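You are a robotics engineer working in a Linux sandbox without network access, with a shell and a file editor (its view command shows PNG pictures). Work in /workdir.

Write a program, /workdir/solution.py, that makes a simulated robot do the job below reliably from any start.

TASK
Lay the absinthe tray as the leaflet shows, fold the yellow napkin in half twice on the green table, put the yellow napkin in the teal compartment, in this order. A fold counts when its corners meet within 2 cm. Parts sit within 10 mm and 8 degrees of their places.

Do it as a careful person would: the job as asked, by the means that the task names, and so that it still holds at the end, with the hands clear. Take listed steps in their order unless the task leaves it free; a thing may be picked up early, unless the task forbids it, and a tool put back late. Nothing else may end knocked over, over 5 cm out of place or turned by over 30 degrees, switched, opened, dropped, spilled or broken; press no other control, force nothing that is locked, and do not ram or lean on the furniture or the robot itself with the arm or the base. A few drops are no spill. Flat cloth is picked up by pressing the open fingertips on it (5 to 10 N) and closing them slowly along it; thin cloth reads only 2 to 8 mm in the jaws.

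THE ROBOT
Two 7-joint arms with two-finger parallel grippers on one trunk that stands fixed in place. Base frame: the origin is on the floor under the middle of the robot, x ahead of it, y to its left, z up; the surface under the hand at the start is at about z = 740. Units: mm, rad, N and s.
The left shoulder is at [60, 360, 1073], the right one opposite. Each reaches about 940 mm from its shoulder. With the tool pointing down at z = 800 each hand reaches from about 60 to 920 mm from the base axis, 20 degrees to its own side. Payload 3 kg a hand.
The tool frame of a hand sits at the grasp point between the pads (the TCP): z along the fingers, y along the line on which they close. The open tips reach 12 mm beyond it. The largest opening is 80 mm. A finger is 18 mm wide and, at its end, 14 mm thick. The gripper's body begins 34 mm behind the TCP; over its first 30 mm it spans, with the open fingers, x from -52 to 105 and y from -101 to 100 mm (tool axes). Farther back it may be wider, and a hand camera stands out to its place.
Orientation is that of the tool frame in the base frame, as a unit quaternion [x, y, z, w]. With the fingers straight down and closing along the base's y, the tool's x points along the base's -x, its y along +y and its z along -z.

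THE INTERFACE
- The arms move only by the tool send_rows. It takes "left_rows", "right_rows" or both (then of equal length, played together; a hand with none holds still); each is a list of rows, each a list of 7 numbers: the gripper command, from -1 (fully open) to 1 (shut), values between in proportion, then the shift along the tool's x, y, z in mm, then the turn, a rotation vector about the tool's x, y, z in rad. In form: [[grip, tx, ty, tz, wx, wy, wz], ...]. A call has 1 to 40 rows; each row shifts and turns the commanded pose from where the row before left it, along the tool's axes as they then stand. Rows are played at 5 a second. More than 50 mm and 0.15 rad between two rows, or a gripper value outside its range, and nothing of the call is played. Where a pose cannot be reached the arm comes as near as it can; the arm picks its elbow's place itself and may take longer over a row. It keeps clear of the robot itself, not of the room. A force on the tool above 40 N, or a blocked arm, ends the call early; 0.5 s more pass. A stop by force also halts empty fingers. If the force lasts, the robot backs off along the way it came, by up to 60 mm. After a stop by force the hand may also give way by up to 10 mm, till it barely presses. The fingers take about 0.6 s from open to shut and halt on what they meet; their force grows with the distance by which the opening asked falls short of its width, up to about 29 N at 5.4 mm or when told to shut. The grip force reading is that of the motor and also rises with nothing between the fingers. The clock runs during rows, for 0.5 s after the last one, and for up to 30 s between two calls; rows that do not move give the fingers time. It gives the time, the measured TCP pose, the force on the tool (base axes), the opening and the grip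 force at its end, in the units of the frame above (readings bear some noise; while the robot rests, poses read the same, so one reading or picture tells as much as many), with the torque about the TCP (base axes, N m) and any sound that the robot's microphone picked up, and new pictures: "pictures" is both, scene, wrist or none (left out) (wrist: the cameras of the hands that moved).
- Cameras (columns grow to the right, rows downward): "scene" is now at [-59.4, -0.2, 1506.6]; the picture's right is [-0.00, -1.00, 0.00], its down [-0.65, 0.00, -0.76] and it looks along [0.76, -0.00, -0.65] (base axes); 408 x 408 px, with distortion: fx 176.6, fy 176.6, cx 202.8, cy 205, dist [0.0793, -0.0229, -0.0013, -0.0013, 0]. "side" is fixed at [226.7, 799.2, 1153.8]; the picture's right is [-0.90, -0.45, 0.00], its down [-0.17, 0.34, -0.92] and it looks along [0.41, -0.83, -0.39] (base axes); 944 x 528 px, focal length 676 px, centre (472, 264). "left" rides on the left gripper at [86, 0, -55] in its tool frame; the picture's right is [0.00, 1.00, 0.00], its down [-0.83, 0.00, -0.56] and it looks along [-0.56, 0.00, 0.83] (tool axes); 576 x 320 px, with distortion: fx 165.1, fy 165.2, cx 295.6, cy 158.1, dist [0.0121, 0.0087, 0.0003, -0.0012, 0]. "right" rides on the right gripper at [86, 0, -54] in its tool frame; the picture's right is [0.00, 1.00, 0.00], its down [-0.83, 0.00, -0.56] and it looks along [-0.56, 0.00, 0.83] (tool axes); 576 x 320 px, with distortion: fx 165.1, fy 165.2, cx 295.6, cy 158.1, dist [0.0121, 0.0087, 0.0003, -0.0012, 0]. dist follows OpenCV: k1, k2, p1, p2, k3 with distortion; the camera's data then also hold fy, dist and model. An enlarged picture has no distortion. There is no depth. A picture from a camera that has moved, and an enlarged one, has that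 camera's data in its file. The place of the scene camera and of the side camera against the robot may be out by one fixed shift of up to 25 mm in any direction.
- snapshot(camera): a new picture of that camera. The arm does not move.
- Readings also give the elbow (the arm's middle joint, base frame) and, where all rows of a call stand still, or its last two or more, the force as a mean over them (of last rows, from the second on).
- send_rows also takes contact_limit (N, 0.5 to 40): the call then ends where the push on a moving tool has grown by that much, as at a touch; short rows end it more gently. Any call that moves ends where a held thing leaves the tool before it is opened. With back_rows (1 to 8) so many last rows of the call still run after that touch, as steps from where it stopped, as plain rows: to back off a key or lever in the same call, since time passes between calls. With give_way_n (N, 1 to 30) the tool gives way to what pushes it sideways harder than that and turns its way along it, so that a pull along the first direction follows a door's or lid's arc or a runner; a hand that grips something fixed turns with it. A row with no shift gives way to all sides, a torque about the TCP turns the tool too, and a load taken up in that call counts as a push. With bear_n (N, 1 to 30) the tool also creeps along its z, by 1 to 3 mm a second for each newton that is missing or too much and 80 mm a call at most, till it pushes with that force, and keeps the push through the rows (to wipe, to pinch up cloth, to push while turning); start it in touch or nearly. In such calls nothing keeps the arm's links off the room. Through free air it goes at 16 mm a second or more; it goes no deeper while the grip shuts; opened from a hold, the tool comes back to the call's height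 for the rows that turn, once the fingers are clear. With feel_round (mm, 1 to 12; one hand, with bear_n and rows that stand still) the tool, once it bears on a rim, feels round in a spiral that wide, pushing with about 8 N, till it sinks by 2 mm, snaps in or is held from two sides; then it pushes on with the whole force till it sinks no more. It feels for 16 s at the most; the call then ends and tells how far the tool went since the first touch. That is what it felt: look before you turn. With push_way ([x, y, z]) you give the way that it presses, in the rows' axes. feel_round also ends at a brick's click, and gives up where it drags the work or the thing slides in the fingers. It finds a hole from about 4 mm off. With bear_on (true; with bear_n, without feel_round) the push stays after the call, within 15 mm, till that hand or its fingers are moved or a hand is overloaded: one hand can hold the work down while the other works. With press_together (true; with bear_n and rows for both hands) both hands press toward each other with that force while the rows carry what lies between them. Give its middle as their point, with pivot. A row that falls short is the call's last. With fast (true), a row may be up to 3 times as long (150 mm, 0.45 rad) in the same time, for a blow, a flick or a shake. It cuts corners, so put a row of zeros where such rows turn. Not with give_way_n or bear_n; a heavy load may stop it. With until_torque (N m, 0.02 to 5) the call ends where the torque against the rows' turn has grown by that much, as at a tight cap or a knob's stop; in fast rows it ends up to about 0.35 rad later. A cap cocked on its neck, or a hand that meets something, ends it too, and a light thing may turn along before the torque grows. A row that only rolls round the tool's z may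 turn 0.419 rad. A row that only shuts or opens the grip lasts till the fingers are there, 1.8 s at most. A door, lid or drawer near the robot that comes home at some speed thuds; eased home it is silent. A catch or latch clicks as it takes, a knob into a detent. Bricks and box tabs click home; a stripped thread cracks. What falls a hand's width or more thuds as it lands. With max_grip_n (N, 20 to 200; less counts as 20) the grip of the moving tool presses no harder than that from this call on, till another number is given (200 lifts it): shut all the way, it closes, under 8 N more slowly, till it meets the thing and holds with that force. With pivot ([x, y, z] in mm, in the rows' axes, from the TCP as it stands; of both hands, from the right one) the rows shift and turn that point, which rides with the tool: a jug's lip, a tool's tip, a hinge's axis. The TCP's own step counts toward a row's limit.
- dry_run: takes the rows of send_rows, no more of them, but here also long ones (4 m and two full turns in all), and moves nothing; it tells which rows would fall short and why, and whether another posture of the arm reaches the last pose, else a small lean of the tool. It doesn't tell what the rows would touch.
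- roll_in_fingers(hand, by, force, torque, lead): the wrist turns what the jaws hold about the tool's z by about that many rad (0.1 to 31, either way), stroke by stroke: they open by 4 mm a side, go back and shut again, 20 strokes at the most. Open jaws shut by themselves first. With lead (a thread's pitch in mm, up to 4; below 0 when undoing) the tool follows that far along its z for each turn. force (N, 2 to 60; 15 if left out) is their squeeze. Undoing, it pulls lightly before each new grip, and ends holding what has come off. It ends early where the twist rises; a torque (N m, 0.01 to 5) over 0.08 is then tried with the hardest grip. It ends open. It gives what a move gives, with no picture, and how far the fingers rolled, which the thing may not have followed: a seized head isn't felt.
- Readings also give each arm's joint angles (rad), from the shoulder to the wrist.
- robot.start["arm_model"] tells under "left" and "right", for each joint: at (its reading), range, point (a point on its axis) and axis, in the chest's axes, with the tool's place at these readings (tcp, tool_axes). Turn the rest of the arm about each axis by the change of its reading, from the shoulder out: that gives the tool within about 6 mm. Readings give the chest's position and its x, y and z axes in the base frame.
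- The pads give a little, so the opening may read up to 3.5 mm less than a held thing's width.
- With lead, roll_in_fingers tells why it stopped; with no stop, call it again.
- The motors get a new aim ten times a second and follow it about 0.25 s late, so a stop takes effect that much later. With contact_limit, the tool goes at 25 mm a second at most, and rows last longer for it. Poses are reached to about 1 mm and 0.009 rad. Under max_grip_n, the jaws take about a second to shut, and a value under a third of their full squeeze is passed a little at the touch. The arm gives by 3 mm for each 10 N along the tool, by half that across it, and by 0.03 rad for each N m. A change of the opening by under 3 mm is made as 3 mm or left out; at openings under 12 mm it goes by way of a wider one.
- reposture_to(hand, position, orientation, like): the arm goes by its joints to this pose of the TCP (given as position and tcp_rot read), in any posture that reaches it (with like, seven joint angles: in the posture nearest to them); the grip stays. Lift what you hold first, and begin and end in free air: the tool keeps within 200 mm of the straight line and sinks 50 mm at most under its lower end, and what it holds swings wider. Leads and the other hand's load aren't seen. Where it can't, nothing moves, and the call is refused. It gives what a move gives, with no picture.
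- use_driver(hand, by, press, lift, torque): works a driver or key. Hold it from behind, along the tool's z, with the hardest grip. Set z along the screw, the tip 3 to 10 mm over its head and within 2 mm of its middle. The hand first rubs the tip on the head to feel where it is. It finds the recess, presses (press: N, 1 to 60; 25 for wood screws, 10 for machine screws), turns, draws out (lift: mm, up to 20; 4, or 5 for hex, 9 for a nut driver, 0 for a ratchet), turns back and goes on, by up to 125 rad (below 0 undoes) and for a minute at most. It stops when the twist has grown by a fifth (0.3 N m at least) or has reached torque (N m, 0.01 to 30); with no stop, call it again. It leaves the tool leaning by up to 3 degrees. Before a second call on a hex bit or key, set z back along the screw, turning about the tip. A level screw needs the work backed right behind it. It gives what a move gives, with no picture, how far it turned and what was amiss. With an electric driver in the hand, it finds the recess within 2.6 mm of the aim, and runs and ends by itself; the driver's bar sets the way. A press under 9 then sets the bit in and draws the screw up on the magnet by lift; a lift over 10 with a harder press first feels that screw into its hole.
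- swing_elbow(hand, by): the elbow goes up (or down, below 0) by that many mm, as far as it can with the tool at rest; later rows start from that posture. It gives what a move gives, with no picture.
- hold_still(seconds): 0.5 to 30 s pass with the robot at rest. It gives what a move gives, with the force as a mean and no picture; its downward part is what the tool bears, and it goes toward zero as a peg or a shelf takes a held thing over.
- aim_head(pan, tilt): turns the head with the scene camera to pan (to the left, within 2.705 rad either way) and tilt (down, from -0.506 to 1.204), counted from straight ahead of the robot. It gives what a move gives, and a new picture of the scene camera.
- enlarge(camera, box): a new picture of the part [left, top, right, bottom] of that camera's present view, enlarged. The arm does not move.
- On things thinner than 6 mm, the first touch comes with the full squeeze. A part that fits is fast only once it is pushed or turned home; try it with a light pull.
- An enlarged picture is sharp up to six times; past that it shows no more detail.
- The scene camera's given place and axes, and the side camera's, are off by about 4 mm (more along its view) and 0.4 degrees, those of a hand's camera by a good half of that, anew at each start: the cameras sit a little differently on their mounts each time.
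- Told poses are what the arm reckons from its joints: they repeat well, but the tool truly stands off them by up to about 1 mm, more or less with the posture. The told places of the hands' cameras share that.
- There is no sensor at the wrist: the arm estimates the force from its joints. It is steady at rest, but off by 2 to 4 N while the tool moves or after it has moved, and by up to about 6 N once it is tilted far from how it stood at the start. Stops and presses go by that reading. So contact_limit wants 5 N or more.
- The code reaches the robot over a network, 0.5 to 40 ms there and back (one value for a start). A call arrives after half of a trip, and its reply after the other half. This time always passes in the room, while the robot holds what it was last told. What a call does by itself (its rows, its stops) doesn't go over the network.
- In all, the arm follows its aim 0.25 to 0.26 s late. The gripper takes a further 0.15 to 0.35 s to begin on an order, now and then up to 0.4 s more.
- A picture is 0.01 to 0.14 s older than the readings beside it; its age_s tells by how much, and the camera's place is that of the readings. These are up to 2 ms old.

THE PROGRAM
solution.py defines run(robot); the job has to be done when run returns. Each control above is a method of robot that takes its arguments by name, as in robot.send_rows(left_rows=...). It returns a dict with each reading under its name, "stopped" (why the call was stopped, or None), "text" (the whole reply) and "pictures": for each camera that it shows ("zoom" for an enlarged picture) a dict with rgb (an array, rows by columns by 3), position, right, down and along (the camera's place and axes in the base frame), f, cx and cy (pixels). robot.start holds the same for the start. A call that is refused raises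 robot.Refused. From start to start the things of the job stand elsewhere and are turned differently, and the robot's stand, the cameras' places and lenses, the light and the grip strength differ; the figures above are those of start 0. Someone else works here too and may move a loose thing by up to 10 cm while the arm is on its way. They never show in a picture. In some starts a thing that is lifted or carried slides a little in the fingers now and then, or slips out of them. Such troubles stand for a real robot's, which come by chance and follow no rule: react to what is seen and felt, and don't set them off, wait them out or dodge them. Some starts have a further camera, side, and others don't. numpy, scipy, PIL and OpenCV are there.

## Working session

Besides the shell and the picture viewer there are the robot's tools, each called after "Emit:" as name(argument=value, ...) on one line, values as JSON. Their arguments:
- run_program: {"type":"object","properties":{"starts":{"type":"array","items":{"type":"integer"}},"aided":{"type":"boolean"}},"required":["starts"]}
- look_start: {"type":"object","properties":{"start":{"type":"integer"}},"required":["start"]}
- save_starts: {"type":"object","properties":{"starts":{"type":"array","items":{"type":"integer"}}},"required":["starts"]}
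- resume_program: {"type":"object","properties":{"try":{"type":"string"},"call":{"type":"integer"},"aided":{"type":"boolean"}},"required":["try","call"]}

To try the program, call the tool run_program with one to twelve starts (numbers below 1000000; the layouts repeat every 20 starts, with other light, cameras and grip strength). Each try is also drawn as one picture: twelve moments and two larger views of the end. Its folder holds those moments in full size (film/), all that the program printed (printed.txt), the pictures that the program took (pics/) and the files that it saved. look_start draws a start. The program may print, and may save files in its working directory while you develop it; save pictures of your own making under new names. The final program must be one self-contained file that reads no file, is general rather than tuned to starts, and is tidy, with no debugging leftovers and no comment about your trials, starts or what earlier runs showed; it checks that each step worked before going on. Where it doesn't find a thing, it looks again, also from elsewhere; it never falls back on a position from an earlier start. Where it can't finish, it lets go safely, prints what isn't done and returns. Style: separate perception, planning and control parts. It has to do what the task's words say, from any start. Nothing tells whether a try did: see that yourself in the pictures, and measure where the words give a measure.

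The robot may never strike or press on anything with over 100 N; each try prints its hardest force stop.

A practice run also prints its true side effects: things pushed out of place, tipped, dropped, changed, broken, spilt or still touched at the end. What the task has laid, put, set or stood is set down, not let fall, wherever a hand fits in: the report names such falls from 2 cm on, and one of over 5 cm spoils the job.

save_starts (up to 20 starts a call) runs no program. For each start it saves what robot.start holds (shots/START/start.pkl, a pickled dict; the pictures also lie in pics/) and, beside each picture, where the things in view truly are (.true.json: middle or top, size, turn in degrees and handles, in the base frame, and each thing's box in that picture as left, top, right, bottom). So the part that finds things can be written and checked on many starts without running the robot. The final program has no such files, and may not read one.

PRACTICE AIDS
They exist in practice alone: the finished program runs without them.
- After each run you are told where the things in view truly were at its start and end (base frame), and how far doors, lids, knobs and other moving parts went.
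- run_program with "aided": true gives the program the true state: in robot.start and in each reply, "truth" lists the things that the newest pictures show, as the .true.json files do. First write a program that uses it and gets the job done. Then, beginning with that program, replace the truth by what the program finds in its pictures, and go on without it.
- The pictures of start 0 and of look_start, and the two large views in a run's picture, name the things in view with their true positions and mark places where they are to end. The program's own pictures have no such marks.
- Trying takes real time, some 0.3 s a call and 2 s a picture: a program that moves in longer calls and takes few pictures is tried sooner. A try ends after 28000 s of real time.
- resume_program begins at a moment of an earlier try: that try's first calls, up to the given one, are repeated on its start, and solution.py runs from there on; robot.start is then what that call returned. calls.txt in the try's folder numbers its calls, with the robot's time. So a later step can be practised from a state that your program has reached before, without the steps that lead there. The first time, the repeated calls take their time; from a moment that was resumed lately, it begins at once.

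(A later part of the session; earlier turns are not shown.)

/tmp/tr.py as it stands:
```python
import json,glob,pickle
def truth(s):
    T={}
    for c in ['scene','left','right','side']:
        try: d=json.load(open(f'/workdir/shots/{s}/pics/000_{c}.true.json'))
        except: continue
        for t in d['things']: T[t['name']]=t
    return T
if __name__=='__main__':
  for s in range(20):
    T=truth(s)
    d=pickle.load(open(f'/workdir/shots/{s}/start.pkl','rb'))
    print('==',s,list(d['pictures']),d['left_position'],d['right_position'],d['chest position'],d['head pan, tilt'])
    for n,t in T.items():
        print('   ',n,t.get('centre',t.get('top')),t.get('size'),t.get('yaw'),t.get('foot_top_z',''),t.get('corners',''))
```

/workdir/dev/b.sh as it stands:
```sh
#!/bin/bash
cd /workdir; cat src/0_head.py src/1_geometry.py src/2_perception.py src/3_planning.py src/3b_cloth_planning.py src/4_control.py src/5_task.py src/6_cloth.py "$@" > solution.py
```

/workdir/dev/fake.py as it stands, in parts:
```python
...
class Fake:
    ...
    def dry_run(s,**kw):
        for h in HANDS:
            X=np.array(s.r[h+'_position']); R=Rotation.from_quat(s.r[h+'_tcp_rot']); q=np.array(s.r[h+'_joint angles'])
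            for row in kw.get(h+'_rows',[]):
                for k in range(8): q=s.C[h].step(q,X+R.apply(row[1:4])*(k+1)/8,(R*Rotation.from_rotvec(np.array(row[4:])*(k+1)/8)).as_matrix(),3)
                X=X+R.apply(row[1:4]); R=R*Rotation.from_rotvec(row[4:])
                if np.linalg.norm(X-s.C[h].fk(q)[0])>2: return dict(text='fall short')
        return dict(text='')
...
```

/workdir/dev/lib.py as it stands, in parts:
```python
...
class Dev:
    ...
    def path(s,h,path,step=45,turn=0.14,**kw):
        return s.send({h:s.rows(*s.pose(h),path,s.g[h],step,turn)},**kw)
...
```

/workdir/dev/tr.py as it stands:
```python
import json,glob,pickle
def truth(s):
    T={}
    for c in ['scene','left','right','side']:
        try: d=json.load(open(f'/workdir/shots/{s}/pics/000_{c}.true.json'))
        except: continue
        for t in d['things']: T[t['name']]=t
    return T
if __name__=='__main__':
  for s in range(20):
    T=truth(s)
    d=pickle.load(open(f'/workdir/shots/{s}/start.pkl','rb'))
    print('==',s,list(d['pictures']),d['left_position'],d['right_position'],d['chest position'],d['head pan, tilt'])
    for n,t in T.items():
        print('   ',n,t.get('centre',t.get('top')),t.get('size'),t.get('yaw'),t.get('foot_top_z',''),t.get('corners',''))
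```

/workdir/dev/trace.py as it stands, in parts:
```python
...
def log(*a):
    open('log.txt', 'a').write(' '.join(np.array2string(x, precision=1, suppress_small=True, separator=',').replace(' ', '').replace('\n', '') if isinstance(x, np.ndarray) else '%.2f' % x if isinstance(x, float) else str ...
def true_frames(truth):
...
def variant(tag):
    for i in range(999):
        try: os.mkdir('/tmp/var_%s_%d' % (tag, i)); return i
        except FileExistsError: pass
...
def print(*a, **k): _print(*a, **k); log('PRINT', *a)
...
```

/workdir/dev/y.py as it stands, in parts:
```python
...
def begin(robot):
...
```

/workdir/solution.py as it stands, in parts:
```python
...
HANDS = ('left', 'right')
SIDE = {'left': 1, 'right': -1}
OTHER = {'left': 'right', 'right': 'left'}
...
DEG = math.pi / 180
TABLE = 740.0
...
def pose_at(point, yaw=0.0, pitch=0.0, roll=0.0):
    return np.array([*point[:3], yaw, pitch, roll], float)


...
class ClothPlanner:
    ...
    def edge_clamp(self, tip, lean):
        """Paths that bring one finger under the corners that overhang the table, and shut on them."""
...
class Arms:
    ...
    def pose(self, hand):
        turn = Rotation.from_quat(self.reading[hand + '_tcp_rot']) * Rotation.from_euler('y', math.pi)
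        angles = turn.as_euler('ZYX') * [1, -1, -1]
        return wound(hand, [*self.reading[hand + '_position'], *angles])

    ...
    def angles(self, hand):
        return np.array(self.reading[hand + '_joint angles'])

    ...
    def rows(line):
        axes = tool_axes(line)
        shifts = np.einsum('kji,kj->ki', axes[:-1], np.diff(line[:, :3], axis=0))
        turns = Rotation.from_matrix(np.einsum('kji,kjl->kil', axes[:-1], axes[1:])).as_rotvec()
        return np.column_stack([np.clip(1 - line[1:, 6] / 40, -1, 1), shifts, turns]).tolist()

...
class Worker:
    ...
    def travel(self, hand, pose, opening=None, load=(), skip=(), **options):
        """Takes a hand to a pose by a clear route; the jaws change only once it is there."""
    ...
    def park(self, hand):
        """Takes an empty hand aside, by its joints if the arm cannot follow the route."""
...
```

```bash
cd /workdir; for r in runs/066_start430 runs/066_start432 runs/066_start436 runs/066_start434 runs/066_start433 runs/066_start428; do echo "== $r"; sed -n '/LANE/,$p' $r/log.txt | grep -vE "rec |NAP (press|hanging)" | cut -c1-330; done; cat dev/fake.py | head -80; cat dev/fk.sh dev/f2.py
```

```text
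== runs/066_start430
LANE F 270.23 [474.2,-80.] cpu 0.3 #131
  STOP right None [-0.4,-0.4,-4.3] [473.8,-232.6,779.8,1.6,-0.,0.] [0.2,0.3,0.1,2.6,-0.2,0.2,-1.2] [] #136
NAP pinch 2.60 2.20 #136
NAP strip -42.84 [[-1,154],[3,144],[1,-153],[-4,-149]] #146
NAP took left 2.90 #154
NAP took right 7.40 #159
NAP pinch 2.90 2.20 #161
  STOP left stopped in row 6 (left hand): the force on the tool changed by as much [6.9,-5.9,0.4] [363.5,-11.1,931.,-0.8,0.3,0.] [0.9,-0.,0.,2.6,-0.1,0.3,0.2] [] #163
  STOP right stopped in row 6 (left hand): the force on the tool changed by as much [-6.6,5.8,-0.4] [459.,-101.6,930.,2.4,0.3,-0.] [0.6,0.,-0.1,2.4,0.4,0.8,-2.1] [] #163
LANE F 270.23 [508.2,40.] cpu 0.3 #163
NAP tips S 34.5 [[-2,-3],[-2,-13],[-11,-1],[15,17]] seen 30.1 n 4 x-F 98 #166
NAP tips S 46.5 [[-2,-10],[-3,-19],[-11,5],[16,23]] seen 32.7 n 3 x-F 90 #171
NAP tips S 46.5 [[-2,-11],[-3,-18],[-11,5],[16,24]] seen 33.1 n 3 x-F 91 #176
NAP tips S 46.1 [[-2,-11],[-4,-18],[-11,5],[17,24]] seen 32.2 n 3 x-F 90 #181
NAP tips S 46.1 [[-2,-12],[-3,-17],[-12,5],[17,24]] seen 32.7 n 4 x-F 91 #186
NAP tips S 46.1 [[-2,-9],[-3,-19],[-11,5],[16,23]] seen 33.2 n 3 x-F 90 #190
NAP tips S 44.8 [[-2,-9],[-3,-18],[-11,4],[16,23]] seen 32.7 n 3 x-F 91 #195
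NAP tips S 47.0 [[-3,-9],[-4,-19],[-11,5],[17,23]] seen 33.7 n 3 x-F 90 #200
  STOP right None [0.1,-1.6,-4.] [554.1,-8.,822.7,2.4,0.3,-0.] [0.7,0.6,-0.1,1.9,0.5,0.7,-2.1] [] #202
NAP folded S 48.8 [[-3,-10],[-4,-20],[-10,6],[17,24]] #209
NAP tips S 48.8 [[-3,-10],[-4,-20],[-10,6],[17,24]] seen 32.9 n 3 x-F 88 #213
NAP tips S 47.4 [[-2,-10],[-3,-19],[-10,5],[16,24]] seen 32.1 n 3 x-F -28 #215
NAP tips S 48.3 [[-2,-10],[-4,-20],[-11,6],[17,24]] seen 32.7 n 3 x-F -51 #217
NAP over S 47.9 [[-2,-10],[-4,-19],[-11,6],[17,24]] hang 27 Ferr -0.45 #220
NAP clamp True 6.40 lean 22 F [1.6,0.6,2.7] #226
NAP diagonal 5.9 off 4.6 #226
NAP end S 99.3 [[33,22],[37,-50],[-46,4],[-25,25]] False centre [27.8,-20.4,9.] t 494.30 #238
NAP lies centre [-34.1,-5.2,9.] corners [43.7,-29.,2.] way 54 #238
PRINT Not done: putting the napkin in the teal compartment (the napkin is not seen lying within the compartment) #238
== runs/066_start432
LANE F 268.90 [472.9,-80.] cpu 0.3 #148
  STOP left None [-0.9,0.9,-4.5] [451.6,86.4,779.3,-1.5,0.,-0.] [0.5,0.4,0.1,2.4,-0.2,0.3,-0.8] [] #153
NAP pinch 2.40 2.20 #153
NAP strip -42.86 [[-2,153],[4,146],[0,-154],[-2,-151]] #163
NAP took left 13.60 #171
NAP took right 7.50 #176
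NAP pinch 2.90 2.00 #178
  STOP left stopped in row 6 (left hand): the force on the tool changed by as much [8.,-6.6,0.1] [362.1,-12.7,931.1,-0.7,0.3,-0.] [0.7,-0.,0.2,2.6,-0.1,0.3,0.2] [] #180
  STOP right stopped in row 6 (left hand): the force on the tool changed by as much [-6.8,7.2,0.1] [457.,-101.1,929.7,2.4,0.3,0.] [0.6,0.,-0.1,2.4,0.4,0.8,-2.1] [] #180
LANE F 268.90 [506.9,40.] cpu 0.4 #180
NAP tips S 78.0 [[42,23],[-1,-20],[-28,-11],[-12,7]] seen 23.5 n 3 x-F 95 #183
NAP tips S 44.7 [[10,7],[17,-22],[-23,-1],[-3,16]] seen 26.4 n 3 x-F 96 #189
NAP tips S 48.7 [[9,5],[20,-21],[-24,0],[-5,16]] seen 25.6 n 4 x-F 97 #194
NAP tips S 49.8 [[10,9],[21,-21],[-26,-3],[-6,15]] seen 28.1 n 3 x-F 97 #199
NAP tips S 49.7 [[8,2],[19,-22],[-24,2],[-3,19]] seen 28.2 n 3 x-F 98 #205
NAP tips S 49.7 [[10,4],[19,-22],[-25,0],[-4,18]] seen 27.2 n 3 x-F 96 #210
NAP tips S 51.3 [[9,4],[20,-22],[-26,0],[-3,17]] seen 27.7 n 3 x-F 98 #215
NAP tips S 47.4 [[12,2],[17,-20],[-25,2],[-3,16]] seen 25.0 n 3 x-F 96 #220
NAP folded S 49.3 [[13,4],[18,-20],[-26,2],[-4,14]] #229
NAP tips S 49.3 [[13,4],[18,-20],[-26,2],[-4,14]] seen 25.0 n 3 x-F 94 #233
NAP tips S 50.7 [[13,4],[19,-20],[-27,2],[-5,15]] seen 25.6 n 3 x-F -28 #235
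NAP tips S 50.0 [[14,4],[19,-20],[-27,1],[-6,15]] seen 24.8 n 3 x-F -44 #237
NAP over S 49.8 [[14,5],[18,-21],[-26,1],[-5,15]] hang 35 Ferr -0.68 #240
  STOP right None [-24.6,0.6,-159.7] [262.4,-12.7,745.4,1.6,-0.,0.4] [0.9,0.4,0.1,2.5,-1.6,0.4,1.] ["right hand out of reach, approached as far as the arm can: row 15 (row 15: the arm would meet the robot's body; short by 5.0 mm and 0.0 rad)"] #247
NAP clamp False 79.40 lean 22 F [1.4,-1.,0.2] #247
NAP folded S 45.1 [[14,6],[17,-18],[-22,-1],[-9,12]] #249
NAP over S 45.1 [[14,6],[17,-18],[-22,-1],[-9,12]] hang 39 Ferr -0.41 #252
  STOP right None [-6.6,0.2,-10.8] [254.4,7.6,747.1,1.6,-0.,0.4] [0.7,0.5,0.3,2.5,-1.6,0.5,1.] ["right hand out of reach, approached as far as the arm can: row 2 (row 2: the arm would meet the robot's body; short by 3.0 mm and 0.0 rad)"] #257
  STOP right None [0.8,0.5,6.1] [255.2,8.1,753.2,1.6,0.,0.4] [0.7,0.4,0.3,2.5,-1.6,0.5,1.] [] #258
NAP clamp True 2.90 lean 23 F [-0.3,-6.1,26.2] #258
NAP diagonal -4.3 off -4.6 #258
  STOP right None [1.9,0.8,-8.4] [407.1,8.9,994.8,1.6,0.,-0.] [0.3,-0.,0.5,2.3,0.,0.9,-0.8] [] #259
NAP end S 96.5 [[8,25],[22,-65],[-22,13],[-7,27]] True centre [15.4,-12.2,14.] t 555.60 #269
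NAP lies centre [-19.5,-2.3,14.] corners [50.9,22.5,2.2] way -95 #269
== runs/066_start436
LANE F 268.81 [552.8,-20.] cpu 0.2 #136
NAP pinch 2.20 2.10 #141
NAP strip -43.39 [[-1,151],[6,142],[2,-154],[-2,-152]] #151
NAP took left 3.20 #159
  STOP left None [-0.7,0.6,-4.3] [460.7,65.,779.3,-0.8,0.3,-0.] [0.6,0.5,0.1,2.5,0.4,-0.1,-0.5] [] #160
NAP took right 2.00 #172
NAP pinch 3.10 2.00 #174
  STOP left stopped in row 8 (right hand): the force on the tool changed by as muc [5.9,-6.,0.1] [443.8,53.2,931.1,-0.8,0.3,0.] [0.9,-0.,-0.2,2.6,0.1,0.3,-0.2] [] #176
  STOP right stopped in row 8 (right hand): the force on the tool changed by as muc [-6.1,6.1,0.1] [539.3,-38.6,929.4,2.4,0.3,-0.] [0.4,0.3,0.2,2.,0.3,0.9,-2.] [] #176
LANE F 268.81 [546.8,80.] cpu 0.2 #176
NAP tips S 39.0 [[5,-6],[12,-18],[-8,9],[-10,15]] seen 0.8 n 2 x-F 140 #179
NAP folded S 43.1 [[5,-7],[13,-20],[-7,10],[-11,16]] #186
NAP tips S 43.1 [[5,-7],[13,-20],[-7,10],[-11,16]] seen 0.0 n 2 x-F 141 #190
NAP tips S 43.0 [[6,-7],[12,-20],[-7,11],[-11,16]] seen 1.0 n 2 x-F -26 #192
NAP tips S 43.1 [[6,-7],[12,-19],[-7,10],[-11,17]] seen 0.6 n 2 x-F -44 #194
NAP over S 42.2 [[6,-7],[12,-19],[-7,10],[-10,16]] hang 35 Ferr -0.46 #198
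  STOP right None [-21.9,-1.1,-160.6] [265.,7.9,744.5,1.6,-0.,0.4] [0.9,0.5,0.1,2.5,-1.6,0.4,1.] ["right hand out of reach, approached as far as the arm can: row 15 (row 15: the arm would meet the robot's body; short by 8.0 mm and 0.0 rad)"] #205
NAP clamp False 80.00 lean 22 F [1.4,0.4,0.5] #205
NAP folded S 48.8 [[3,-12],[13,-22],[-6,14],[-11,19]] #208
NAP over S 48.8 [[3,-12],[13,-22],[-6,14],[-11,19]] hang 39 Ferr -0.84 #210
  STOP right None [-6.9,0.5,-11.1] [253.6,11.3,746.8,1.6,-0.,0.4] [1.,0.4,0.1,2.5,-1.5,0.3,1.] ["right hand out of reach, approached as far as the arm can: row 2 (row 2: the arm would meet the robot's body; short by 3.0 mm and 0.0 rad)"] #215
  STOP right None [0.8,1.9,6.3] [254.4,13.2,753.1,1.6,0.,0.4] [1.,0.4,0.1,2.5,-1.5,0.4,1.] [] #216
NAP clamp True 5.20 lean 23 F [2.6,1.3,18.2] #216
NAP diagonal 8.4 off -1.9 #216
  STOP right None [2.1,-0.3,-7.7] [406.5,12.9,995.4,1.6,-0.,-0.] [0.6,-0.,0.2,2.3,0.,0.9,-0.8] [] #217
NAP end S 91.5 [[53,34],[3,-34],[-22,-5],[-34,4]] True centre [-9.3,4.1,7.] t 451.60 #226
NAP lies centre [3.7,-9.5,7.] corners [84.5,-20.,0.8] way 117 #226
== runs/066_start434
LANE F 415.32 [619.3,-60.] cpu 0.1 #145
  STOP left None [-1.3,-0.1,-3.8] [601.3,54.4,780.3,-1.6,0.,-0.] [0.4,0.7,0.1,1.9,-0.1,0.6,-1.1] [] #150
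NAP pinch 2.30 2.10 #150
NAP strip -43.02 [[-3,153],[3,145],[1,-155],[-4,-151]] #159
  STOP left stopped in row 13 (left hand): the held thing left the tool; the comma [0.8,0.3,0.6] [525.9,21.6,756.1,-0.7,0.3,0.] [0.6,0.6,0.,2.2,0.2,0.,-0.3] [] #167
NAP took left 2.90 #168
NAP took right 3.00 #173
NAP pinch 2.90 3.00 #175
  STOP left stopped in row 9 (right hand): the force on the tool changed by as muc [5.2,-5.6,0.2] [509.1,9.4,931.1,-0.7,0.3,-0.] [0.7,0.2,-0.1,2.3,0.1,0.4,-0.2] [] #177
  STOP right stopped in row 9 (right hand): the force on the tool changed by as muc [-5.2,5.9,0.] [606.4,-80.7,929.9,2.4,0.3,-0.] [0.4,0.4,0.,1.9,0.3,1.,-2.1] [] #177
LANE F 415.32 [613.3,60.] cpu 0.1 #177
NAP tips S 32.8 [[5,6],[-6,-6],[-8,-14],[9,14]] seen 34.8 n 5 x-F 56 #180
NAP tips S 32.3 [[4,3],[-5,-5],[-9,-12],[10,14]] seen 33.5 n 9 x-F 56 #183
NAP tips S 32.2 [[4,2],[-5,-6],[-9,-11],[11,15]] seen 34.3 n 8 x-F 56 #187
NAP tips S 33.3 [[4,3],[-5,-6],[-9,-12],[10,15]] seen 34.3 n 8 x-F 55 #191
NAP tips S 32.1 [[4,3],[-4,-5],[-10,-11],[10,13]] seen 34.2 n 8 x-F 56 #195
NAP tips S 32.2 [[4,2],[-4,-4],[-10,-11],[10,14]] seen 33.3 n 7 x-F 55 #199
NAP tips S 33.3 [[4,3],[-4,-3],[-9,-13],[10,14]] seen 34.4 n 4 x-F 55 #203
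NAP tips S 33.3 [[4,3],[-3,-4],[-10,-13],[9,14]] seen 32.8 n 4 x-F 56 #207
NAP folded S 33.3 [[5,3],[-3,-4],[-11,-13],[9,14]] #215
NAP tips S 33.3 [[5,3],[-3,-4],[-11,-13],[9,14]] seen 33.3 n 5 x-F 55 #219
NAP tips S 32.4 [[5,3],[-3,-4],[-10,-13],[9,14]] seen 33.7 n 4 x-F -38 #221
NAP tips S 33.4 [[4,3],[-3,-4],[-11,-13],[9,13]] seen 33.8 n 4 x-F -44 #223
NAP over S 33.4 [[5,3],[-3,-3],[-11,-13],[9,14]] hang 38 Ferr -0.72 #226
NAP clamp True 4.80 lean 32 F [2.6,-0.9,3.2] #230
NAP diagonal 7.8 off -15.4 #230
NAP end S 29.4 [[3,6],[-3,-3],[-8,-14],[8,10]] True centre [-1.7,0.7,3.] t 520.30 #240
NAP lies centre [-0.7,1.7,3.] corners [91.6,17.1,1.2] way -145 #240
== runs/066_start433
LANE F 368.05 [572.1,-20.] cpu 0.2 #237
  STOP right None [-0.6,-0.8,-4.4] [551.,-127.,779.9,1.7,0.,0.] [0.3,0.5,0.1,2.2,-0.2,0.4,-1.1] [] #242
NAP pinch 2.50 2.20 #242
NAP strip -42.91 [[-1,153],[5,146],[1,-154],[-2,-149]] #251
NAP took left 3.60 #259
NAP took right 2.00 #272
NAP pinch 3.50 1.90 #274
LANE F 368.05 [566.1,60.] cpu 0.2 #276
NAP tips S 31.2 [[8,-12],[-1,-16],[-4,13],[-3,15]] seen 0.2 n 2 x-F 61 #279
NAP folded S 30.6 [[9,-12],[-1,-16],[-5,14],[-3,14]] #286
NAP tips S 30.6 [[9,-12],[-1,-16],[-5,14],[-3,14]] seen 1.2 n 2 x-F 59 #290
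NAP tips S 30.5 [[8,-12],[-1,-16],[-4,14],[-3,14]] seen 0.8 n 2 x-F -2 #292
NAP tips S 30.8 [[8,-12],[-1,-16],[-4,14],[-2,14]] seen 1.0 n 2 x-F -30 #294
NAP over S 30.8 [[8,-12],[-2,-16],[-4,13],[-2,14]] hang 36 Ferr -0.25 #297
NAP clamp True 3.50 lean 33 F [3.4,-3.5,3.6] #301
NAP diagonal 9.3 off -5.0 #301
NAP end S 26.0 [[8,-11],[-1,-12],[-6,11],[0,12]] True centre [13.6,8.4,6.] t 655.30 #312
NAP lies centre [-3.7,-15.6,6.] corners [83.8,8.7,1.] way -160 #312
== runs/066_start428
LANE F 463.39 [667.4,-20.] cpu 0.2 #185
  STOP left None [-1.,-0.2,-4.2] [635.6,115.1,779.7,-1.6,-0.,-0.] [0.3,0.7,0.1,1.9,-0.1,0.6,-1.1] [] #190
NAP pinch 2.20 2.20 #190
NAP strip -42.90 [[-2,152],[5,145],[0,-154],[-2,-151]] #199
NAP took left 5.00 #207
  STOP left None [-2.,0.5,-4.6] [569.3,59.7,779.9,-0.7,0.3,-0.] [0.5,0.6,0.1,2.2,0.2,0.1,-0.4] [] #208
NAP took right 2.50 #212
NAP pinch 4.50 2.50 #214
  STOP left stopped in row 9 (left hand): the force on the tool changed by as much [4.4,-3.8,0.4] [551.7,49.7,931.5,-0.8,0.3,0.] [0.6,0.2,-0.,2.3,0.1,0.4,-0.3] [] #216
  STOP right stopped in row 9 (left hand): the force on the tool changed by as much [-3.6,4.9,-0.3] [652.6,-43.9,930.4,2.4,0.3,-0.] [0.4,0.6,0.,1.6,0.3,1.1,-2.1] [] #216
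LANE F 463.39 [661.4,60.] cpu 0.2 #216
NAP tips S 23.8 [[9,11],[-1,-5],[-4,-9],[-3,2]] seen 15.0 n 3 x-F 59 #219
NAP tips S 23.1 [[8,11],[-1,-4],[-4,-9],[-3,2]] seen 15.5 n 3 x-F 58 #222
NAP tips S 21.9 [[7,11],[-1,-4],[-4,-8],[-3,1]] seen 13.5 n 4 x-F 58 #226
NAP folded S 21.6 [[8,10],[-1,-4],[-4,-8],[-4,1]] #233
NAP tips S 21.6 [[8,10],[-1,-4],[-4,-8],[-4,1]] seen 14.5 n 3 x-F 55 #237
NAP tips S 21.3 [[8,10],[0,-4],[-4,-7],[-4,1]] seen 15.7 n 3 x-F -27 #239
NAP tips S 21.4 [[8,10],[0,-4],[-3,-8],[-5,1]] seen 15.1 n 3 x-F -40 #241
NAP over S 22.4 [[8,11],[0,-4],[-4,-8],[-4,1]] hang 44 Ferr 0.83 #244
NAP clamp True 5.00 lean 32 F [-0.2,-0.5,2.7] #248
NAP diagonal -5.0 off -1.5 #248
NAP end S 25.5 [[7,15],[-2,-1],[-4,-8],[-2,-5]] True centre [-12.9,9.9,4.] t 540.10 #259
NAP lies centre [16.2,2.1,4.] corners [108.,-7.3,2.] way 50 #259
"""kinematic rehearsal of the whole program with a joint-level arm model"""
import sys,os,pickle,time; sys.path[:0]=['/workdir','/workdir/dev']; os.makedirs('/tmp/fake',exist_ok=True); os.chdir('/tmp/fake')
from solution import *
import solution
from tr import truth
np.set_printoptions(precision=2,suppress=True,linewidth=200)
class Chain:
    def __init__(s,m): s.at=np.array(m['at']); s.P=np.array(m['point'])+[0,0,1073]; s.A=np.array([unit(a) for a in m['axis']]); s.tcp=np.array(m['tcp'])+[0,0,1073]; s.R=np.array(m['tool_axes']).T; s.range=np.array(m['range'])
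    def fk(s,q):
        R=np.eye(3); t=np.zeros(3); P=[];A=[]
        for p,a,Ri in zip(s.P,s.A,Rotation.from_rotvec(s.A*(q-s.at)[:,None]).as_matrix()):
            P.append(R@p+t); A.append(R@a); t=t+R@(p-Ri@p); R=R@Ri
        x=R@s.tcp+t; P=np.array(P); A=np.array(A); s.pts=P
        return x,R@s.R,np.vstack([np.cross(A,x-P).T/1000,A.T])
    def step(s,q,X,RR,n=3):
        for i in range(n):
            x,R,J=s.fk(q); e=np.r_[(X-x)/1000,Rotation.from_matrix(RR@R.T).as_rotvec()]
            d=J.T@np.linalg.solve(J@J.T+1e-4*np.eye(6),e); d*=min(1,.25/max(1e-9,np.abs(d).max())); q=np.clip(q+d,*s.range.T)
        return q
class Refused(Exception): pass
class Fake:
    Refused=Refused
    def __init__(s,k):
        s.start=pickle.load(open(f'/workdir/shots/{k}/start.pkl','rb')); s.T=list(truth(k).values()); s.start['truth']=s.T; s.r=dict(s.start); s.calls=0; s.rows=0; s.rep=0; s.thick=3
        s.C={h:Chain(s.start['arm_model'][h]) for h in HANDS}; s.hist=[]; s.tag=''; s.short=0
    def put(s,h,q):
        x,R,_=s.C[h].fk(q); s.r[h+'_joint angles']=q; s.r[h+'_position']=x; s.r[h+'_tcp_rot']=Rotation.from_matrix(R).as_quat(); s.r[h+'_elbow']=s.C[h].pts[3]; s.hist.append((s.tag,h,q.copy(),x,s.C[h].pts[3].copy()))
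    def send_rows(s,**kw):
        s.calls+=1; s.r['text']=''; s.r['stopped']=None
        for h in HANDS:
            X=np.array(s.r[h+'_position']); R=Rotation.from_quat(s.r[h+'_tcp_rot']); q=np.array(s.r[h+'_joint angles'])
            for row in kw.get(h+'_rows',[]):
                assert np.linalg.norm(row[1:4])<=50 and np.linalg.norm(row[4:])<=.15,row
                for k in range(2):
                    q=s.C[h].step(q,X+R.apply(row[1:4])*(k+1)/2,(R*Rotation.from_rotvec(np.array(row[4:])*(k+1)/2)).as_matrix(),2+k)
                X=X+R.apply(row[1:4]); R=R*Rotation.from_rotvec(row[4:]); s.put(h,q); s.r[h+'_opening']=max(s.thick,40*(1-row[0])); s.rows+=1
                if np.linalg.norm(X-s.r[h+'_position'])>6: s.r['text']='fall short'; s.short+=1; print('   SHORT',s.tag,h,q,X); break
        return dict(s.r)
    def dry_run(s,**kw):
        for h in HANDS:
            X=np.array(s.r[h+'_position']); R=Rotation.from_quat(s.r[h+'_tcp_rot']); q=np.array(s.r[h+'_joint angles'])
            for row in kw.get(h+'_rows',[]):
                for k in range(8): q=s.C[h].step(q,X+R.apply(row[1:4])*(k+1)/8,(R*Rotation.from_rotvec(np.array(row[4:])*(k+1)/8)).as_matrix(),3)
                X=X+R.apply(row[1:4]); R=R*Rotation.from_rotvec(row[4:])
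                if np.linalg.norm(X-s.C[h].fk(q)[0])>2: return dict(text='fall short')
        return dict(text='')
    def reposture_to(s,hand,position,orientation,like):
        s.rep+=1; d=np.abs(np.array(like)-s.r[hand+'_joint angles']).max()
        q0=np.array(s.r[hand+'_joint angles']); q1=s.C[hand].step(np.array(like),np.array(position),Rotation.from_quat(orientation).as_matrix(),10); s.dev=max(getattr(s,'dev',0),np.linalg.norm(s.C[hand].fk((q0+q1)/2)[0]-position))
        if d>1.5: print('   big reposture',s.tag,hand,np.array(s.r[hand+'_joint angles']),np.array(position))
        s.put(hand,s.C[hand].step(np.array(like),np.array(position),Rotation.from_quat(orientation).as_matrix(),30)); return dict(s.r)
class FakeEyes:
    def __init__(s,robot,arms):
        s.robot=robot; s.scene=true_frames(robot.T); s.napkin=s.scene.pop('napkin'); s.scene.pop('napkin_c'); s.arms=arms
        s.scene.setdefault('leaflet',np.array([s.scene['table'][0]+420,0,740,0.])); s.scene.setdefault('rest',placed(s.scene['spoon'],(-19,0,-18,math.pi/2)))
    def confirm(s,n,*a,**k):
        if n in GRIPS: s.robot.thick=9.1 if n=='spoon' else sum(GRIPS[n][2:])/2; s.robot.tag=n
        return True
    def flat_napkin(s,h): s.robot.thick=3; s.robot.tag='fold1'; return s.napkin
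    def napkin_sides(s): return s.napkin
    def strip(s,h,w): s.robot.tag='fold2'; s.k=0; return np.array([*s.napkin.mean(0)[:2]-75*heading(w)[:2],741,w])
    def loose_tips(s,P): return np.array([P,P+[0,13.7,0]])
    def folded_napkin(s,h): s.robot.tag='stow'; P=s.napkin.mean(0); return P-[105,0,0],P+[105,0,0]
    def overhang(s,h,P): return P
    def napkin_in_tray(s,h): return True
    def __getattr__(s,n): return lambda *a,**k: None
solution.Eyes=FakeEyes
_p=Worker.persist
def persist(self,step,tries): _p(self,step,min(tries,14))
Worker.persist=persist
if __name__=='__main__':
  for k in (map(int,sys.argv[1:]) if sys.argv[1:] else range(20)):
    r=Fake(k); t=time.time(); solution._run(r); out={}
    for tag,h,q,x,e in r.hist:
        m=np.minimum(q-r.C[h].range[:,0],r.C[h].range[:,1]-q); m[3]+=.2; j=m.argmin()
        if m[j]<out.get(tag,(9,))[0]: out[tag]=(m[j],h[0]+str(j+1))
    print(k,'calls',r.calls,'rows',r.rows,'rep',r.rep,'dev %.0f'%getattr(r,'dev',0),' '.join('%s:%.2f(%s)'%(t_[:8].replace(' ','_'),*v) for t_,v in out.items() if v[0]<.4),'j1/3/5 max',np.abs([h[2][[0,2,4]] for h in r.hist]).max(0),'%.0fs'%(time.time()-t),flush=True)
    pickle.dump(r.hist,open(f'h{k}.pkl','wb'))
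rm -f /tmp/fake/log.txt; export OMP_NUM_THREADS=1; cd /workdir; bash dev/b.sh dev/trace.py; (python3 dev/fake.py 0 1 2 3 4 5 6 7 8 9 > /tmp/a.txt 2>&1 & python3 dev/fake.py 10 11 12 13 14 15 16 17 18 19 >/tmp/b.txt 2>&1; wait); cat /tmp/a.txt /tmp/b.txt | awk '/SHORT/{n++; if(n>2) next} !/SHORT|looking/{n=0} !/looking/{print}' | cut -c1-220
grep PLAN /tmp/fake/log.txt | awk '{print $(NF-1)}' | sort -n | tail -8 | xargs;  grep clamp /tmp/fake/log.txt | awk '{print $6}' | xargs; grep PLAN /tmp/fake/log.txt | awk '$5>6{print $2,$5}' | xargs
#!/usr/bin/env python3
import sys,glob,json,numpy as np
for r in sys.argv[1].split(','):
  rows=[]
  for f in sorted(glob.glob('/workdir/runs/%s*/log.json'%r)):
    L=json.load(open(f)); g=lambda t:[e for e in L if e['tag']==t]
    v=g('f1')[0].get('P'); s=g('shut')[0]; out='%s v%s o%s sh %s'%(f.split('/')[-2].replace('start',''),v,s['o'],' '.join('%d,%d'%tuple(q) for q in s['C']))
    for e in L:
        if e['tag'].startswith(('hang0','lay','free')):
            C=np.array(e['C']); d=(C[0]+C[3]-C[1]-C[2])/2; n=(C[0]+C[1]-C[2]-C[3])/2
            out+=' | %s LR %d,%d%s NF %d S%d'%(e['tag'],d[0],d[1],',z%d'%d[2] if 'hang' in e['tag'] else '',n[1],e['S'])
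    rows.append((v,out))
  for v,o in sorted(rows,key=lambda r:str(r[0]).zfill(3)): print(o)
```

```bash
cd /workdir; cat > dev/y3.py <<'E'
def trial(robot):
    v = variant('y3'); w, f = begin(robot); arms = w.arms; F = w.scene['table'][0]
    hand = HANDS[v % 2]; yaw = math.pi / 2; log('VARIANT', hand, F); w.park(OTHER[hand])
    for y in np.array([-260, -200, -140, -80, -20, 40, 100, 160, 220, 280]) * -SIDE[hand]:
        try: w.travel(hand, pose_at((F + 25, y, TABLE + 200), -SIDE[hand] * math.pi / 2), 80)
        except Trouble as t: log('y', y, t); continue
        for swing in (0, -60, -60):
            if swing:
                try: arms.reading = robot.swing_elbow(hand=hand, by=swing)
                except robot.Refused as e: log('refused', e)
            out = []
            for lean in (40, 32, 27, 22):
                a, c = f.planner.edge_clamp(np.array([F - 36, y, 741]), lean * DEG); path = np.array(a + c)
                if hand == 'left': path[:, 3] -= math.pi; path[:, 5] *= -1
                line = np.array([np.append(arms.pose(hand), 80), *path]); t = robot.dry_run(**{hand + '_rows': arms.rows(line)})['text']
                import re
                out.append('%d:%s' % (lean, 'ok' if 'fall short' not in t else '/'.join(re.findall(r'short by ([\d.]+)', t)[:4]) + ('B' if 'body' in t else '')))
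                if lean == 32 and 'fall short' in t and y == -20 * -SIDE[hand]: log(t[:700])
            log('y', y, swing, ' '.join(out), arms.angles(hand), np.array(arms.reading[hand + '_elbow']).round())
E
bash dev/b.sh dev/trace.py dev/snap.py dev/y.py dev/y3.py; for k in $(seq 0 19); do python3 - <<E
import sys; sys.path[:0]=['/workdir','/workdir/dev']
from tr import truth
import solution as s, numpy as np
T=s.true_frames(list(truth($k).values())); print($k,'F %.0f'%T['table'][0],'nap',T['napkin'].mean(0)[:2].round(),' '.join('%s %d,%d'%(n,*T[n][:2]) for n in ('tray','rest','leaflet','carafe','glass','saucer') if n in T), 'yaw %.0f'%np.degrees(T['tray'][3]))
E
done
```

```text
0 F 370 nap [561.   7.] tray 602,-323 rest 507,363 leaflet 819,14 carafe 806,349 glass 692,263 saucer 556,222 yaw -109
1 F 320 nap [511.   7.] tray 505,-369 rest 482,408 leaflet 714,-122 carafe 699,450 glass 608,263 saucer 469,252 yaw -168
2 F 420 nap [611.  57.] tray 623,-251 rest 615,456 carafe 813,105 glass 852,414 saucer 558,295 yaw 97
3 F 370 nap [561.   7.] tray 638,-368 rest 599,424 leaflet 801,-2 carafe 754,332 glass 671,218 saucer 451,242 yaw 100
4 F 420 nap [611.   7.] tray 656,-367 rest 570,386 leaflet 786,61 carafe 804,340 glass 694,286 saucer 481,226 yaw -104
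5 F 420 nap [645.   6.] tray 605,-377 rest 620,375 carafe 696,284 glass 517,469 saucer 504,263 yaw -17
6 F 470 nap [683.  98.] tray 735,-216 carafe 834,354 glass 679,325 saucer 537,326 yaw 93
7 F 370 nap [561. 107.] tray 583,-261 rest 650,484 leaflet 857,16 carafe 751,308 glass 599,298 saucer 449,334 yaw -38
8 F 470 nap [645. -11.] tray 672,-430 rest 670,325 carafe 768,220 glass 613,420 saucer 542,170 yaw -85
9 F 370 nap [561. -43.] tray 630,-337 rest 652,338 leaflet 860,-160 carafe 709,185 glass 867,294 saucer 546,192 yaw 90
10 F 270 nap [ 471. -103.] tray 535,-536 leaflet 674,-127 carafe 564,114 glass 759,249 saucer 383,170 yaw -81
11 F 470 nap [661. -43.] tray 773,-477 rest 674,342 carafe 876,352 glass 862,211 saucer 600,179 yaw -77
12 F 270 nap [461. -43.] tray 486,-429 rest 555,336 leaflet 682,60 carafe 352,402 glass 468,235 saucer 345,202 yaw 130
13 F 370 nap [538.  -0.] tray 673,-414 rest 586,368 carafe 788,158 glass 577,214 saucer 435,242 yaw 65
14 F 420 nap [600. -74.] tray 670,-493 rest 627,262 carafe 777,154 glass 660,154 saucer 512,159 yaw 170
15 F 470 nap [661. -43.] tray 714,-431 rest 708,350 leaflet 868,41 carafe 783,160 glass 689,156 saucer 554,225 yaw -134
16 F 270 nap [461.   7.] tray 512,-321 rest 468,365 leaflet 756,10 carafe 667,34 glass 553,250 saucer 380,251 yaw -108
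17 F 420 nap [611. 107.] tray 659,-206 rest 723,497 carafe 815,295 glass 705,350 saucer 527,340 yaw 76
18 F 320 nap [511.   7.] tray 584,-408 rest 454,389 leaflet 787,73 carafe 656,218 glass 709,380 saucer 439,247 yaw -163
19 F 420 nap [611.   7.] tray 637,-381 rest 562,375 leaflet 887,-71 carafe 810,212 glass 634,485 saucer 526,243 yaw -22
```

Emit:
run_program(starts=[530,532], aided=true)

```text
start 530: the program ran to its end; ended at 115 s after 201 calls; force stops 0; side effects: none; picture: runs/070_start530/film.png
truly, at the start (base frame, mm): walnut serving tray middle [535.0, -536.0, 751.0], turned -81.0 degrees; corked water carafe middle [564.0, 114.0, 794.0], turned 178.0 degrees; green-rimmed saucer middle [383.0, 170.0, 749.0], turned -88.0 degrees; absinthe glass middle [759.0, 249.0, 803.0], turned 40.0 degrees; slotted spoon middle [479.0, 314.0, 760.0], turned -152.0 degrees; sugar cube middle [498.0, 101.0, 748.0], turned -33.0 degrees; yellow napkin middle [476.0, -106.0, 740.0], its own corners [[315.0, 47.0, 741.0], [324.0, -256.0, 741.0], [627.0, -253.0, 741.0], [619.0, 50.0, 741.0]], 100% lying open; green table top [620.0, -100.0, 740.0], turned -90.0 degrees; teal compartment top [470.0, -546.0, 746.0], turned -81.0 degrees; leaflet middle [771.0, -124.0, 873.0], turned -88.0 degrees; spoon rest middle [496.0, 323.0, 749.0], turned -62.0 degrees
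truly, at the end (base frame, mm): walnut serving tray middle [535.0, -536.0, 751.0], turned -81.0 degrees; corked water carafe middle [564.0, 114.0, 794.0], turned 178.0 degrees; green-rimmed saucer middle [383.0, 170.0, 749.0], turned -88.0 degrees; absinthe glass middle [759.0, 249.0, 803.0], turned 40.0 degrees; slotted spoon middle [479.0, 314.0, 760.0], turned -152.0 degrees; sugar cube middle [498.0, 101.0, 748.0], turned -33.0 degrees; yellow napkin middle [476.0, -106.0, 740.0], its own corners [[315.0, 47.0, 741.0], [324.0, -256.0, 741.0], [627.0, -253.0, 741.0], [619.0, 50.0, 741.0]], 100% lying open; green table top [620.0, -100.0, 740.0], turned -90.0 degrees; teal compartment top [470.0, -546.0, 746.0], turned -81.0 degrees; spoon rest middle [496.0, 323.0, 749.0], turned -62.0 degrees

start 532: the program ran to its end; ended at 113 s after 199 calls; force stops 0; side effects: none; picture: runs/070_start532/film.png
truly, at the start (base frame, mm): walnut serving tray middle [486.0, -429.0, 751.0], turned 130.0 degrees; corked water carafe middle [352.0, 402.0, 794.0], turned -109.0 degrees; green-rimmed saucer middle [345.0, 202.0, 749.0], turned -92.0 degrees; absinthe glass middle [468.0, 235.0, 803.0], turned 92.0 degrees; slotted spoon middle [536.0, 337.0, 760.0], turned 177.0 degrees; sugar cube middle [481.0, 42.0, 749.0], turned -70.0 degrees; yellow napkin middle [466.0, -46.0, 740.0], its own corners [[303.0, 104.0, 741.0], [316.0, -198.0, 741.0], [620.0, -191.0, 741.0], [606.0, 112.0, 741.0]], 100% lying open; green table top [620.0, -50.0, 740.0], turned -90.0 degrees; teal compartment top [536.0, -387.0, 746.0], turned 130.0 degrees; leaflet middle [779.0, 69.0, 873.0], turned -85.0 degrees; spoon rest middle [555.0, 336.0, 749.0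], turned -93.0 degrees
truly, at the end (base frame, mm): walnut serving tray middle [486.0, -429.0, 751.0], turned 130.0 degrees; corked water carafe middle [352.0, 402.0, 794.0], turned -109.0 degrees; green-rimmed saucer middle [345.0, 202.0, 749.0], turned -92.0 degrees; absinthe glass middle [468.0, 235.0, 803.0], turned 92.0 degrees; slotted spoon middle [536.0, 337.0, 760.0], turned 177.0 degrees; sugar cube middle [481.0, 42.0, 749.0], turned -70.0 degrees; yellow napkin middle [466.0, -46.0, 740.0], its own corners [[303.0, 104.0, 741.0], [316.0, -198.0, 741.0], [620.0, -191.0, 741.0], [606.0, 112.0, 741.0]], 100% lying open; green table top [620.0, -50.0, 740.0], turned -90.0 degrees; teal compartment top [536.0, -387.0, 746.0], turned 130.0 degrees
```

```bash
cd /workdir; cat runs/070*/log.txt | cut -c1-700
```

```text
VARIANT right 270.00 #0
y -260 0 40:35.0 32:36.0 27:36.0 22:31.0 [-0.5,-1.3,1.1,3.,1.1,1.4,-1.9] [-172.,-160.,1186.] #10
y -260 -60 40:34.0 32:34.0 27:34.0 22:29.0 [-0.5,-1.5,1.2,3.,1.2,1.5,-2.] [-168.,-133.,1131.] #15
y -260 -60 40:34.0 32:34.0 27:34.0 22:29.0 [-0.6,-1.7,1.2,3.,1.3,1.7,-2.1] [-154.,-114.,1071.] #20
y -200 0 40:23.0 32:18.0 27:16.0 22:12.0 [0.2,-0.7,0.5,3.,0.4,0.8,-1.3] [-88.,-358.,1364.] #33
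y -200 -60 40:23.0 32:18.0 27:16.0 22:12.0 [-0.1,-0.9,0.9,3.,0.8,1.,-1.6] [-146.,-262.,1307.] #38
y -200 -60 40:22.0 32:18.0 27:16.0 22:8.0 [-0.3,-1.1,1.1,3.,1.,1.2,-1.7] [-172.,-205.,1243.] #43
y -140 0 40:31.0B 32:21.0B 27:15.0B 22:ok [0.6,-0.5,0.2,2.9,0.2,0.7,-0.9] [-17.,-387.,1389.] #52
y -140 -60 40:31.0B 32:21.0B 27:15.0B 22:ok [-0.1,-0.8,1.,2.9,0.8,0.9,-1.4] [-117.,-274.,1334.] #57
y -140 -60 40:31.0B 32:22.0B 27:15.0B 22:ok [-0.3,-1.,1.2,2.9,1.,1.1,-1.5] [-155.,-224.,1277.] #62
y -80 0 40:30.0B 32:20.0B 27:14.0B 22:ok [0.6,-0.3,0.3,2.8,0.2,0.7,-0.8] [19.,-358.,1397.] #70
y -80 -60 40:31.0B 32:21.0B 27:18.0B 22:ok [-0.2,-0.7,1.2,2.7,0.8,0.9,-1.3] [-100.,-253.,1337.] #75
y -80 -60 40:31.0B 32:21.0B 27:15.0B 22:ok [-0.3,-0.9,1.3,2.7,1.,1.1,-1.4] [-144.,-208.,1278.] #80
right hand would fall short: row 3, 4, 8 (row 3: the arm would meet the robot's body; short by 20.0 mm and 0.0 rad; no clear posture reaches the last pose from here; it does with the tool turned by [-0.157, 0.192, -0.105] rad about the base axes) #87
y -20 0 40:30.0B 32:20.0B 27:14.0B 22:ok [0.7,-0.2,0.2,2.7,0.1,0.7,-0.7] [61.,-332.,1398.] #89
right hand would fall short: row 3, 4, 7, 8 (row 3: the arm would meet the robot's body; short by 26.0 mm and 0.0 rad; no clear posture reaches the last pose from here; it does with the tool turned by [-0.157, 0.192, -0.105] rad about the base axes) #92
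y -20 -60 40:31.0B 32:26.0B 27:15.0B 22:ok [-0.3,-0.6,1.3,2.6,0.8,0.9,-1.2] [-79.,-231.,1339.] #94
right hand would fall short: row 3, 4, 7, 8 (row 3: the arm would meet the robot's body; short by 21.0 mm and 0.0 rad; no clear posture reaches the last pose from here; it does with the tool turned by [-0.157, 0.192, -0.105] rad about the base axes) #97
y -20 -60 40:31.0B 32:21.0B 27:15.0B 22:ok [-0.4,-0.9,1.4,2.6,1.,1.1,-1.3] [-127.,-192.,1281.] #99
y 40 0 40:30.0B 32:20.0B 27:14.0B 22:ok [0.9,-0.,0.1,2.5,0.,0.7,-0.5] [94.,-299.,1392.] #109
y 40 -60 40:30.0B 32:20.0B 27:14.0B 22:ok [-0.5,-0.6,1.5,2.4,0.8,0.9,-1.1] [-64.,-202.,1330.] #114
y 40 -60 40:31.0B 32:21.0B 27:14.0B 22:ok [-0.5,-0.9,1.5,2.4,1.1,1.1,-1.3] [-115.,-167.,1270.] #119
y 100 0 40:31.0B 32:21.0B 27:14.0B 22:ok [0.9,0.1,0.2,2.3,-0.,0.7,-0.5] [117.,-263.,1380.] #131
y 100 -60 40:30.0B 32:20.0B 27:14.0B 22:ok [-0.3,0.6,1.4,2.3,-0.8,1.,0.1] [274.,-340.,1319.] #136
y 100 -60 40:30.0B 32:20.0B 27:14.0B 22:ok [-0.3,0.9,1.5,2.2,-1.1,1.2,0.2] [329.,-362.,1258.] #141
y 160 0 40:31.0B 32:21.0B 27:15.0B 22:ok [1.1,0.2,0.1,2.1,-0.,0.8,-0.4] [128.,-221.,1361.] #152
y 160 -60 40:31.0B 32:21.0B 27:14.0B 22:ok [-0.,0.7,1.3,2.1,-0.8,1.,0.1] [284.,-288.,1300.] #157
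y 160 -60 40:31.0B 32:21.0B 27:14.0B 22:ok [-0.1,1.,1.4,2.,-1.,1.2,0.2] [331.,-304.,1247.] #162
y 220 0 40:91.0 32:68.0 27:14.0B 22:ok [1.1,0.4,0.1,1.9,-0.,0.9,-0.4] [138.,-183.,1336.] #172
y 220 -60 40:91.0 32:68.0 27:15.0B 22:ok [0.2,0.7,1.1,1.9,-0.8,1.1,0.1] [280.,-237.,1281.] #177
y 220 -60 40:91.0 32:68.0 27:14.0B 22:ok [0.1,1.,1.4,1.8,-1.1,1.3,0.2] [331.,-252.,1220.] #182
y 280 0 40:105.0 32:86.0 27:67.0 22:45.0 [1.1,0.5,0.2,1.6,-0.1,1.,-0.3] [161.,-149.,1301.] #191
y 280 -60 40:106.0 32:86.0 27:69.0 22:44.0 [0.4,0.9,1.1,1.6,-0.8,1.2,0.1] [278.,-188.,1245.] #196
y 280 -60 40:106.0 32:84.0 27:68.0 22:43.0 [0.3,1.2,1.4,1.6,-1.2,1.4,0.2] [322.,-198.,1181.] #201
VARIANT left 270.00 #0
y 260 0 40:35.0 32:33.0 27:36.0 22:31.0 [-0.5,-1.3,1.1,3.,1.1,1.3,-1.9] [-172.,165.,1196.] #9
y 260 -60 40:33.0 32:33.0 27:33.0 22:29.0 [-0.5,-1.4,1.2,3.,1.2,1.5,-2.] [-168.,138.,1145.] #14
y 260 -60 40:33.0 32:33.0 27:33.0 22:29.0 [-0.6,-1.6,1.2,3.,1.2,1.7,-2.] [-158.,117.,1089.] #19
y 200 0 40:23.0 32:18.0 27:16.0 22:9.0 [0.3,-0.7,0.4,3.,0.4,0.8,-1.2] [-84.,364.,1366.] #32
y 200 -60 40:23.0 32:18.0 27:16.0 22:9.0 [-0.2,-0.9,1.,3.,0.9,1.,-1.6] [-149.,256.,1302.] #37
y 200 -60 40:23.0 32:18.0 27:16.0 22:9.0 [-0.3,-1.1,1.1,3.,1.1,1.2,-1.7] [-173.,201.,1237.] #42
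y 140 0 40:30.0B 32:20.0B 27:14.0B 22:ok [0.6,-0.5,0.2,2.9,0.2,0.7,-0.9] [-14.,387.,1390.] #51
y 140 -60 40:31.0B 32:21.0B 27:15.0B 22:ok [-0.1,-0.8,1.,2.9,0.8,0.9,-1.4] [-121.,266.,1328.] #56
y 140 -60 40:31.0B 32:21.0B 27:15.0B 22:ok [-0.3,-1.,1.2,2.8,1.,1.1,-1.6] [-158.,215.,1268.] #61
y 80 0 40:31.0B 32:21.0B 27:15.0B 22:ok [0.8,-0.3,0.,2.8,0.,0.7,-0.7] [41.,375.,1399.] #70
y 80 -60 40:31.0B 32:21.0B 27:19.0B 22:ok [-0.2,-0.7,1.1,2.7,0.8,0.9,-1.3] [-96.,255.,1340.] #75
y 80 -60 40:31.0B 32:21.0B 27:15.0B 22:ok [-0.3,-0.9,1.3,2.7,1.,1.1,-1.4] [-141.,210.,1283.] #80
left hand would fall short: row 3, 4, 7, 8 (row 3: the arm would meet the robot's body; short by 21.0 mm and 0.0 rad; no clear posture reaches the last pose from here; it does with the tool turned by [0.0, 0.262, 0.0] rad about the base axes) #87
y 20 0 40:31.0B 32:21.0B 27:15.0B 22:ok [0.8,-0.2,0.2,2.7,0.1,0.7,-0.6] [64.,333.,1398.] #89
left hand would fall short: row 3, 4, 7, 8 (row 3: the arm would meet the robot's body; short by 29.0 mm and 0.0 rad; no clear posture reaches the last pose from here; it does with the tool turned by [0.0, 0.262, 0.0] rad about the base axes) #92
y 20 -60 40:31.0B 32:29.0B 27:15.0B 22:4.0B [-0.3,-0.6,1.3,2.6,0.8,0.9,-1.2] [-76.,233.,1342.] #94
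left hand would fall short: row 3, 4, 7, 8 (row 3: the arm would meet the robot's body; short by 22.0 mm and 0.0 rad; no clear posture reaches the last pose from here; it does with the tool turned by [0.0, 0.262, 0.0] rad about the base axes) #97
y 20 -60 40:31.0B 32:22.0B 27:15.0B 22:ok [-0.4,-0.9,1.4,2.6,1.,1.1,-1.3] [-125.,193.,1285.] #99
y -40 0 40:31.0B 32:21.0B 27:14.0B 22:ok [0.9,-0.,0.2,2.5,0.,0.7,-0.5] [92.,300.,1392.] #109
y -40 -60 40:31.0B 32:21.0B 27:15.0B 22:ok [-0.5,-0.6,1.5,2.4,0.8,0.9,-1.1] [-66.,202.,1330.] #114
y -40 -60 40:31.0B 32:21.0B 27:15.0B 22:ok [-0.5,-0.9,1.5,2.4,1.1,1.1,-1.3] [-116.,168.,1270.] #119
y -100 0 40:31.0B 32:21.0B 27:15.0B 22:ok [1.1,0.1,0.,2.3,-0.,0.7,-0.5] [112.,260.,1380.] #131
y -100 -60 40:31.0B 32:21.0B 27:15.0B 22:ok [-0.3,0.6,1.4,2.3,-0.8,1.,0.1] [270.,338.,1322.] #136
y -100 -60 40:31.0B 32:21.0B 27:15.0B 22:ok [-0.3,0.9,1.5,2.2,-1.,1.1,0.2] [323.,360.,1267.] #141
y -160 0 40:31.0B 32:21.0B 27:14.0B 22:ok [0.9,0.2,0.3,2.1,-0.1,0.8,-0.4] [141.,229.,1361.] #151
y -160 -60 40:31.0B 32:21.0B 27:15.0B 22:ok [-0.,0.7,1.3,2.1,-0.8,1.,0.1] [279.,288.,1305.] #156
y -160 -60 40:31.0B 32:21.0B 27:15.0B 22:ok [-0.1,0.9,1.4,2.,-1.,1.2,0.2] [328.,305.,1252.] #161
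y -220 0 40:84.0 32:53.0 27:14.0B 22:ok [0.9,0.4,0.3,1.9,-0.2,0.9,-0.3] [162.,193.,1335.] #170
y -220 -60 40:84.0 32:56.0 27:15.0B 22:ok [0.2,0.8,1.2,1.9,-0.8,1.1,0.1] [283.,238.,1278.] #175
y -220 -60 40:86.0 32:57.0 27:15.0B 22:ok [0.1,1.,1.4,1.8,-1.1,1.3,0.2] [331.,253.,1220.] #180
y -280 0 40:100.0 32:78.0 27:57.0 22:29.0 [1.1,0.5,0.2,1.6,-0.1,1.,-0.3] [161.,149.,1301.] #189
y -280 -60 40:99.0 32:76.0 27:58.0 22:23.0 [0.4,0.9,1.1,1.6,-0.8,1.2,0.1] [277.,188.,1245.] #194
y -280 -60 40:99.0 32:77.0 27:58.0 22:23.0 [0.3,1.2,1.4,1.6,-1.2,1.4,0.2] [322.,198.,1182.] #199
```

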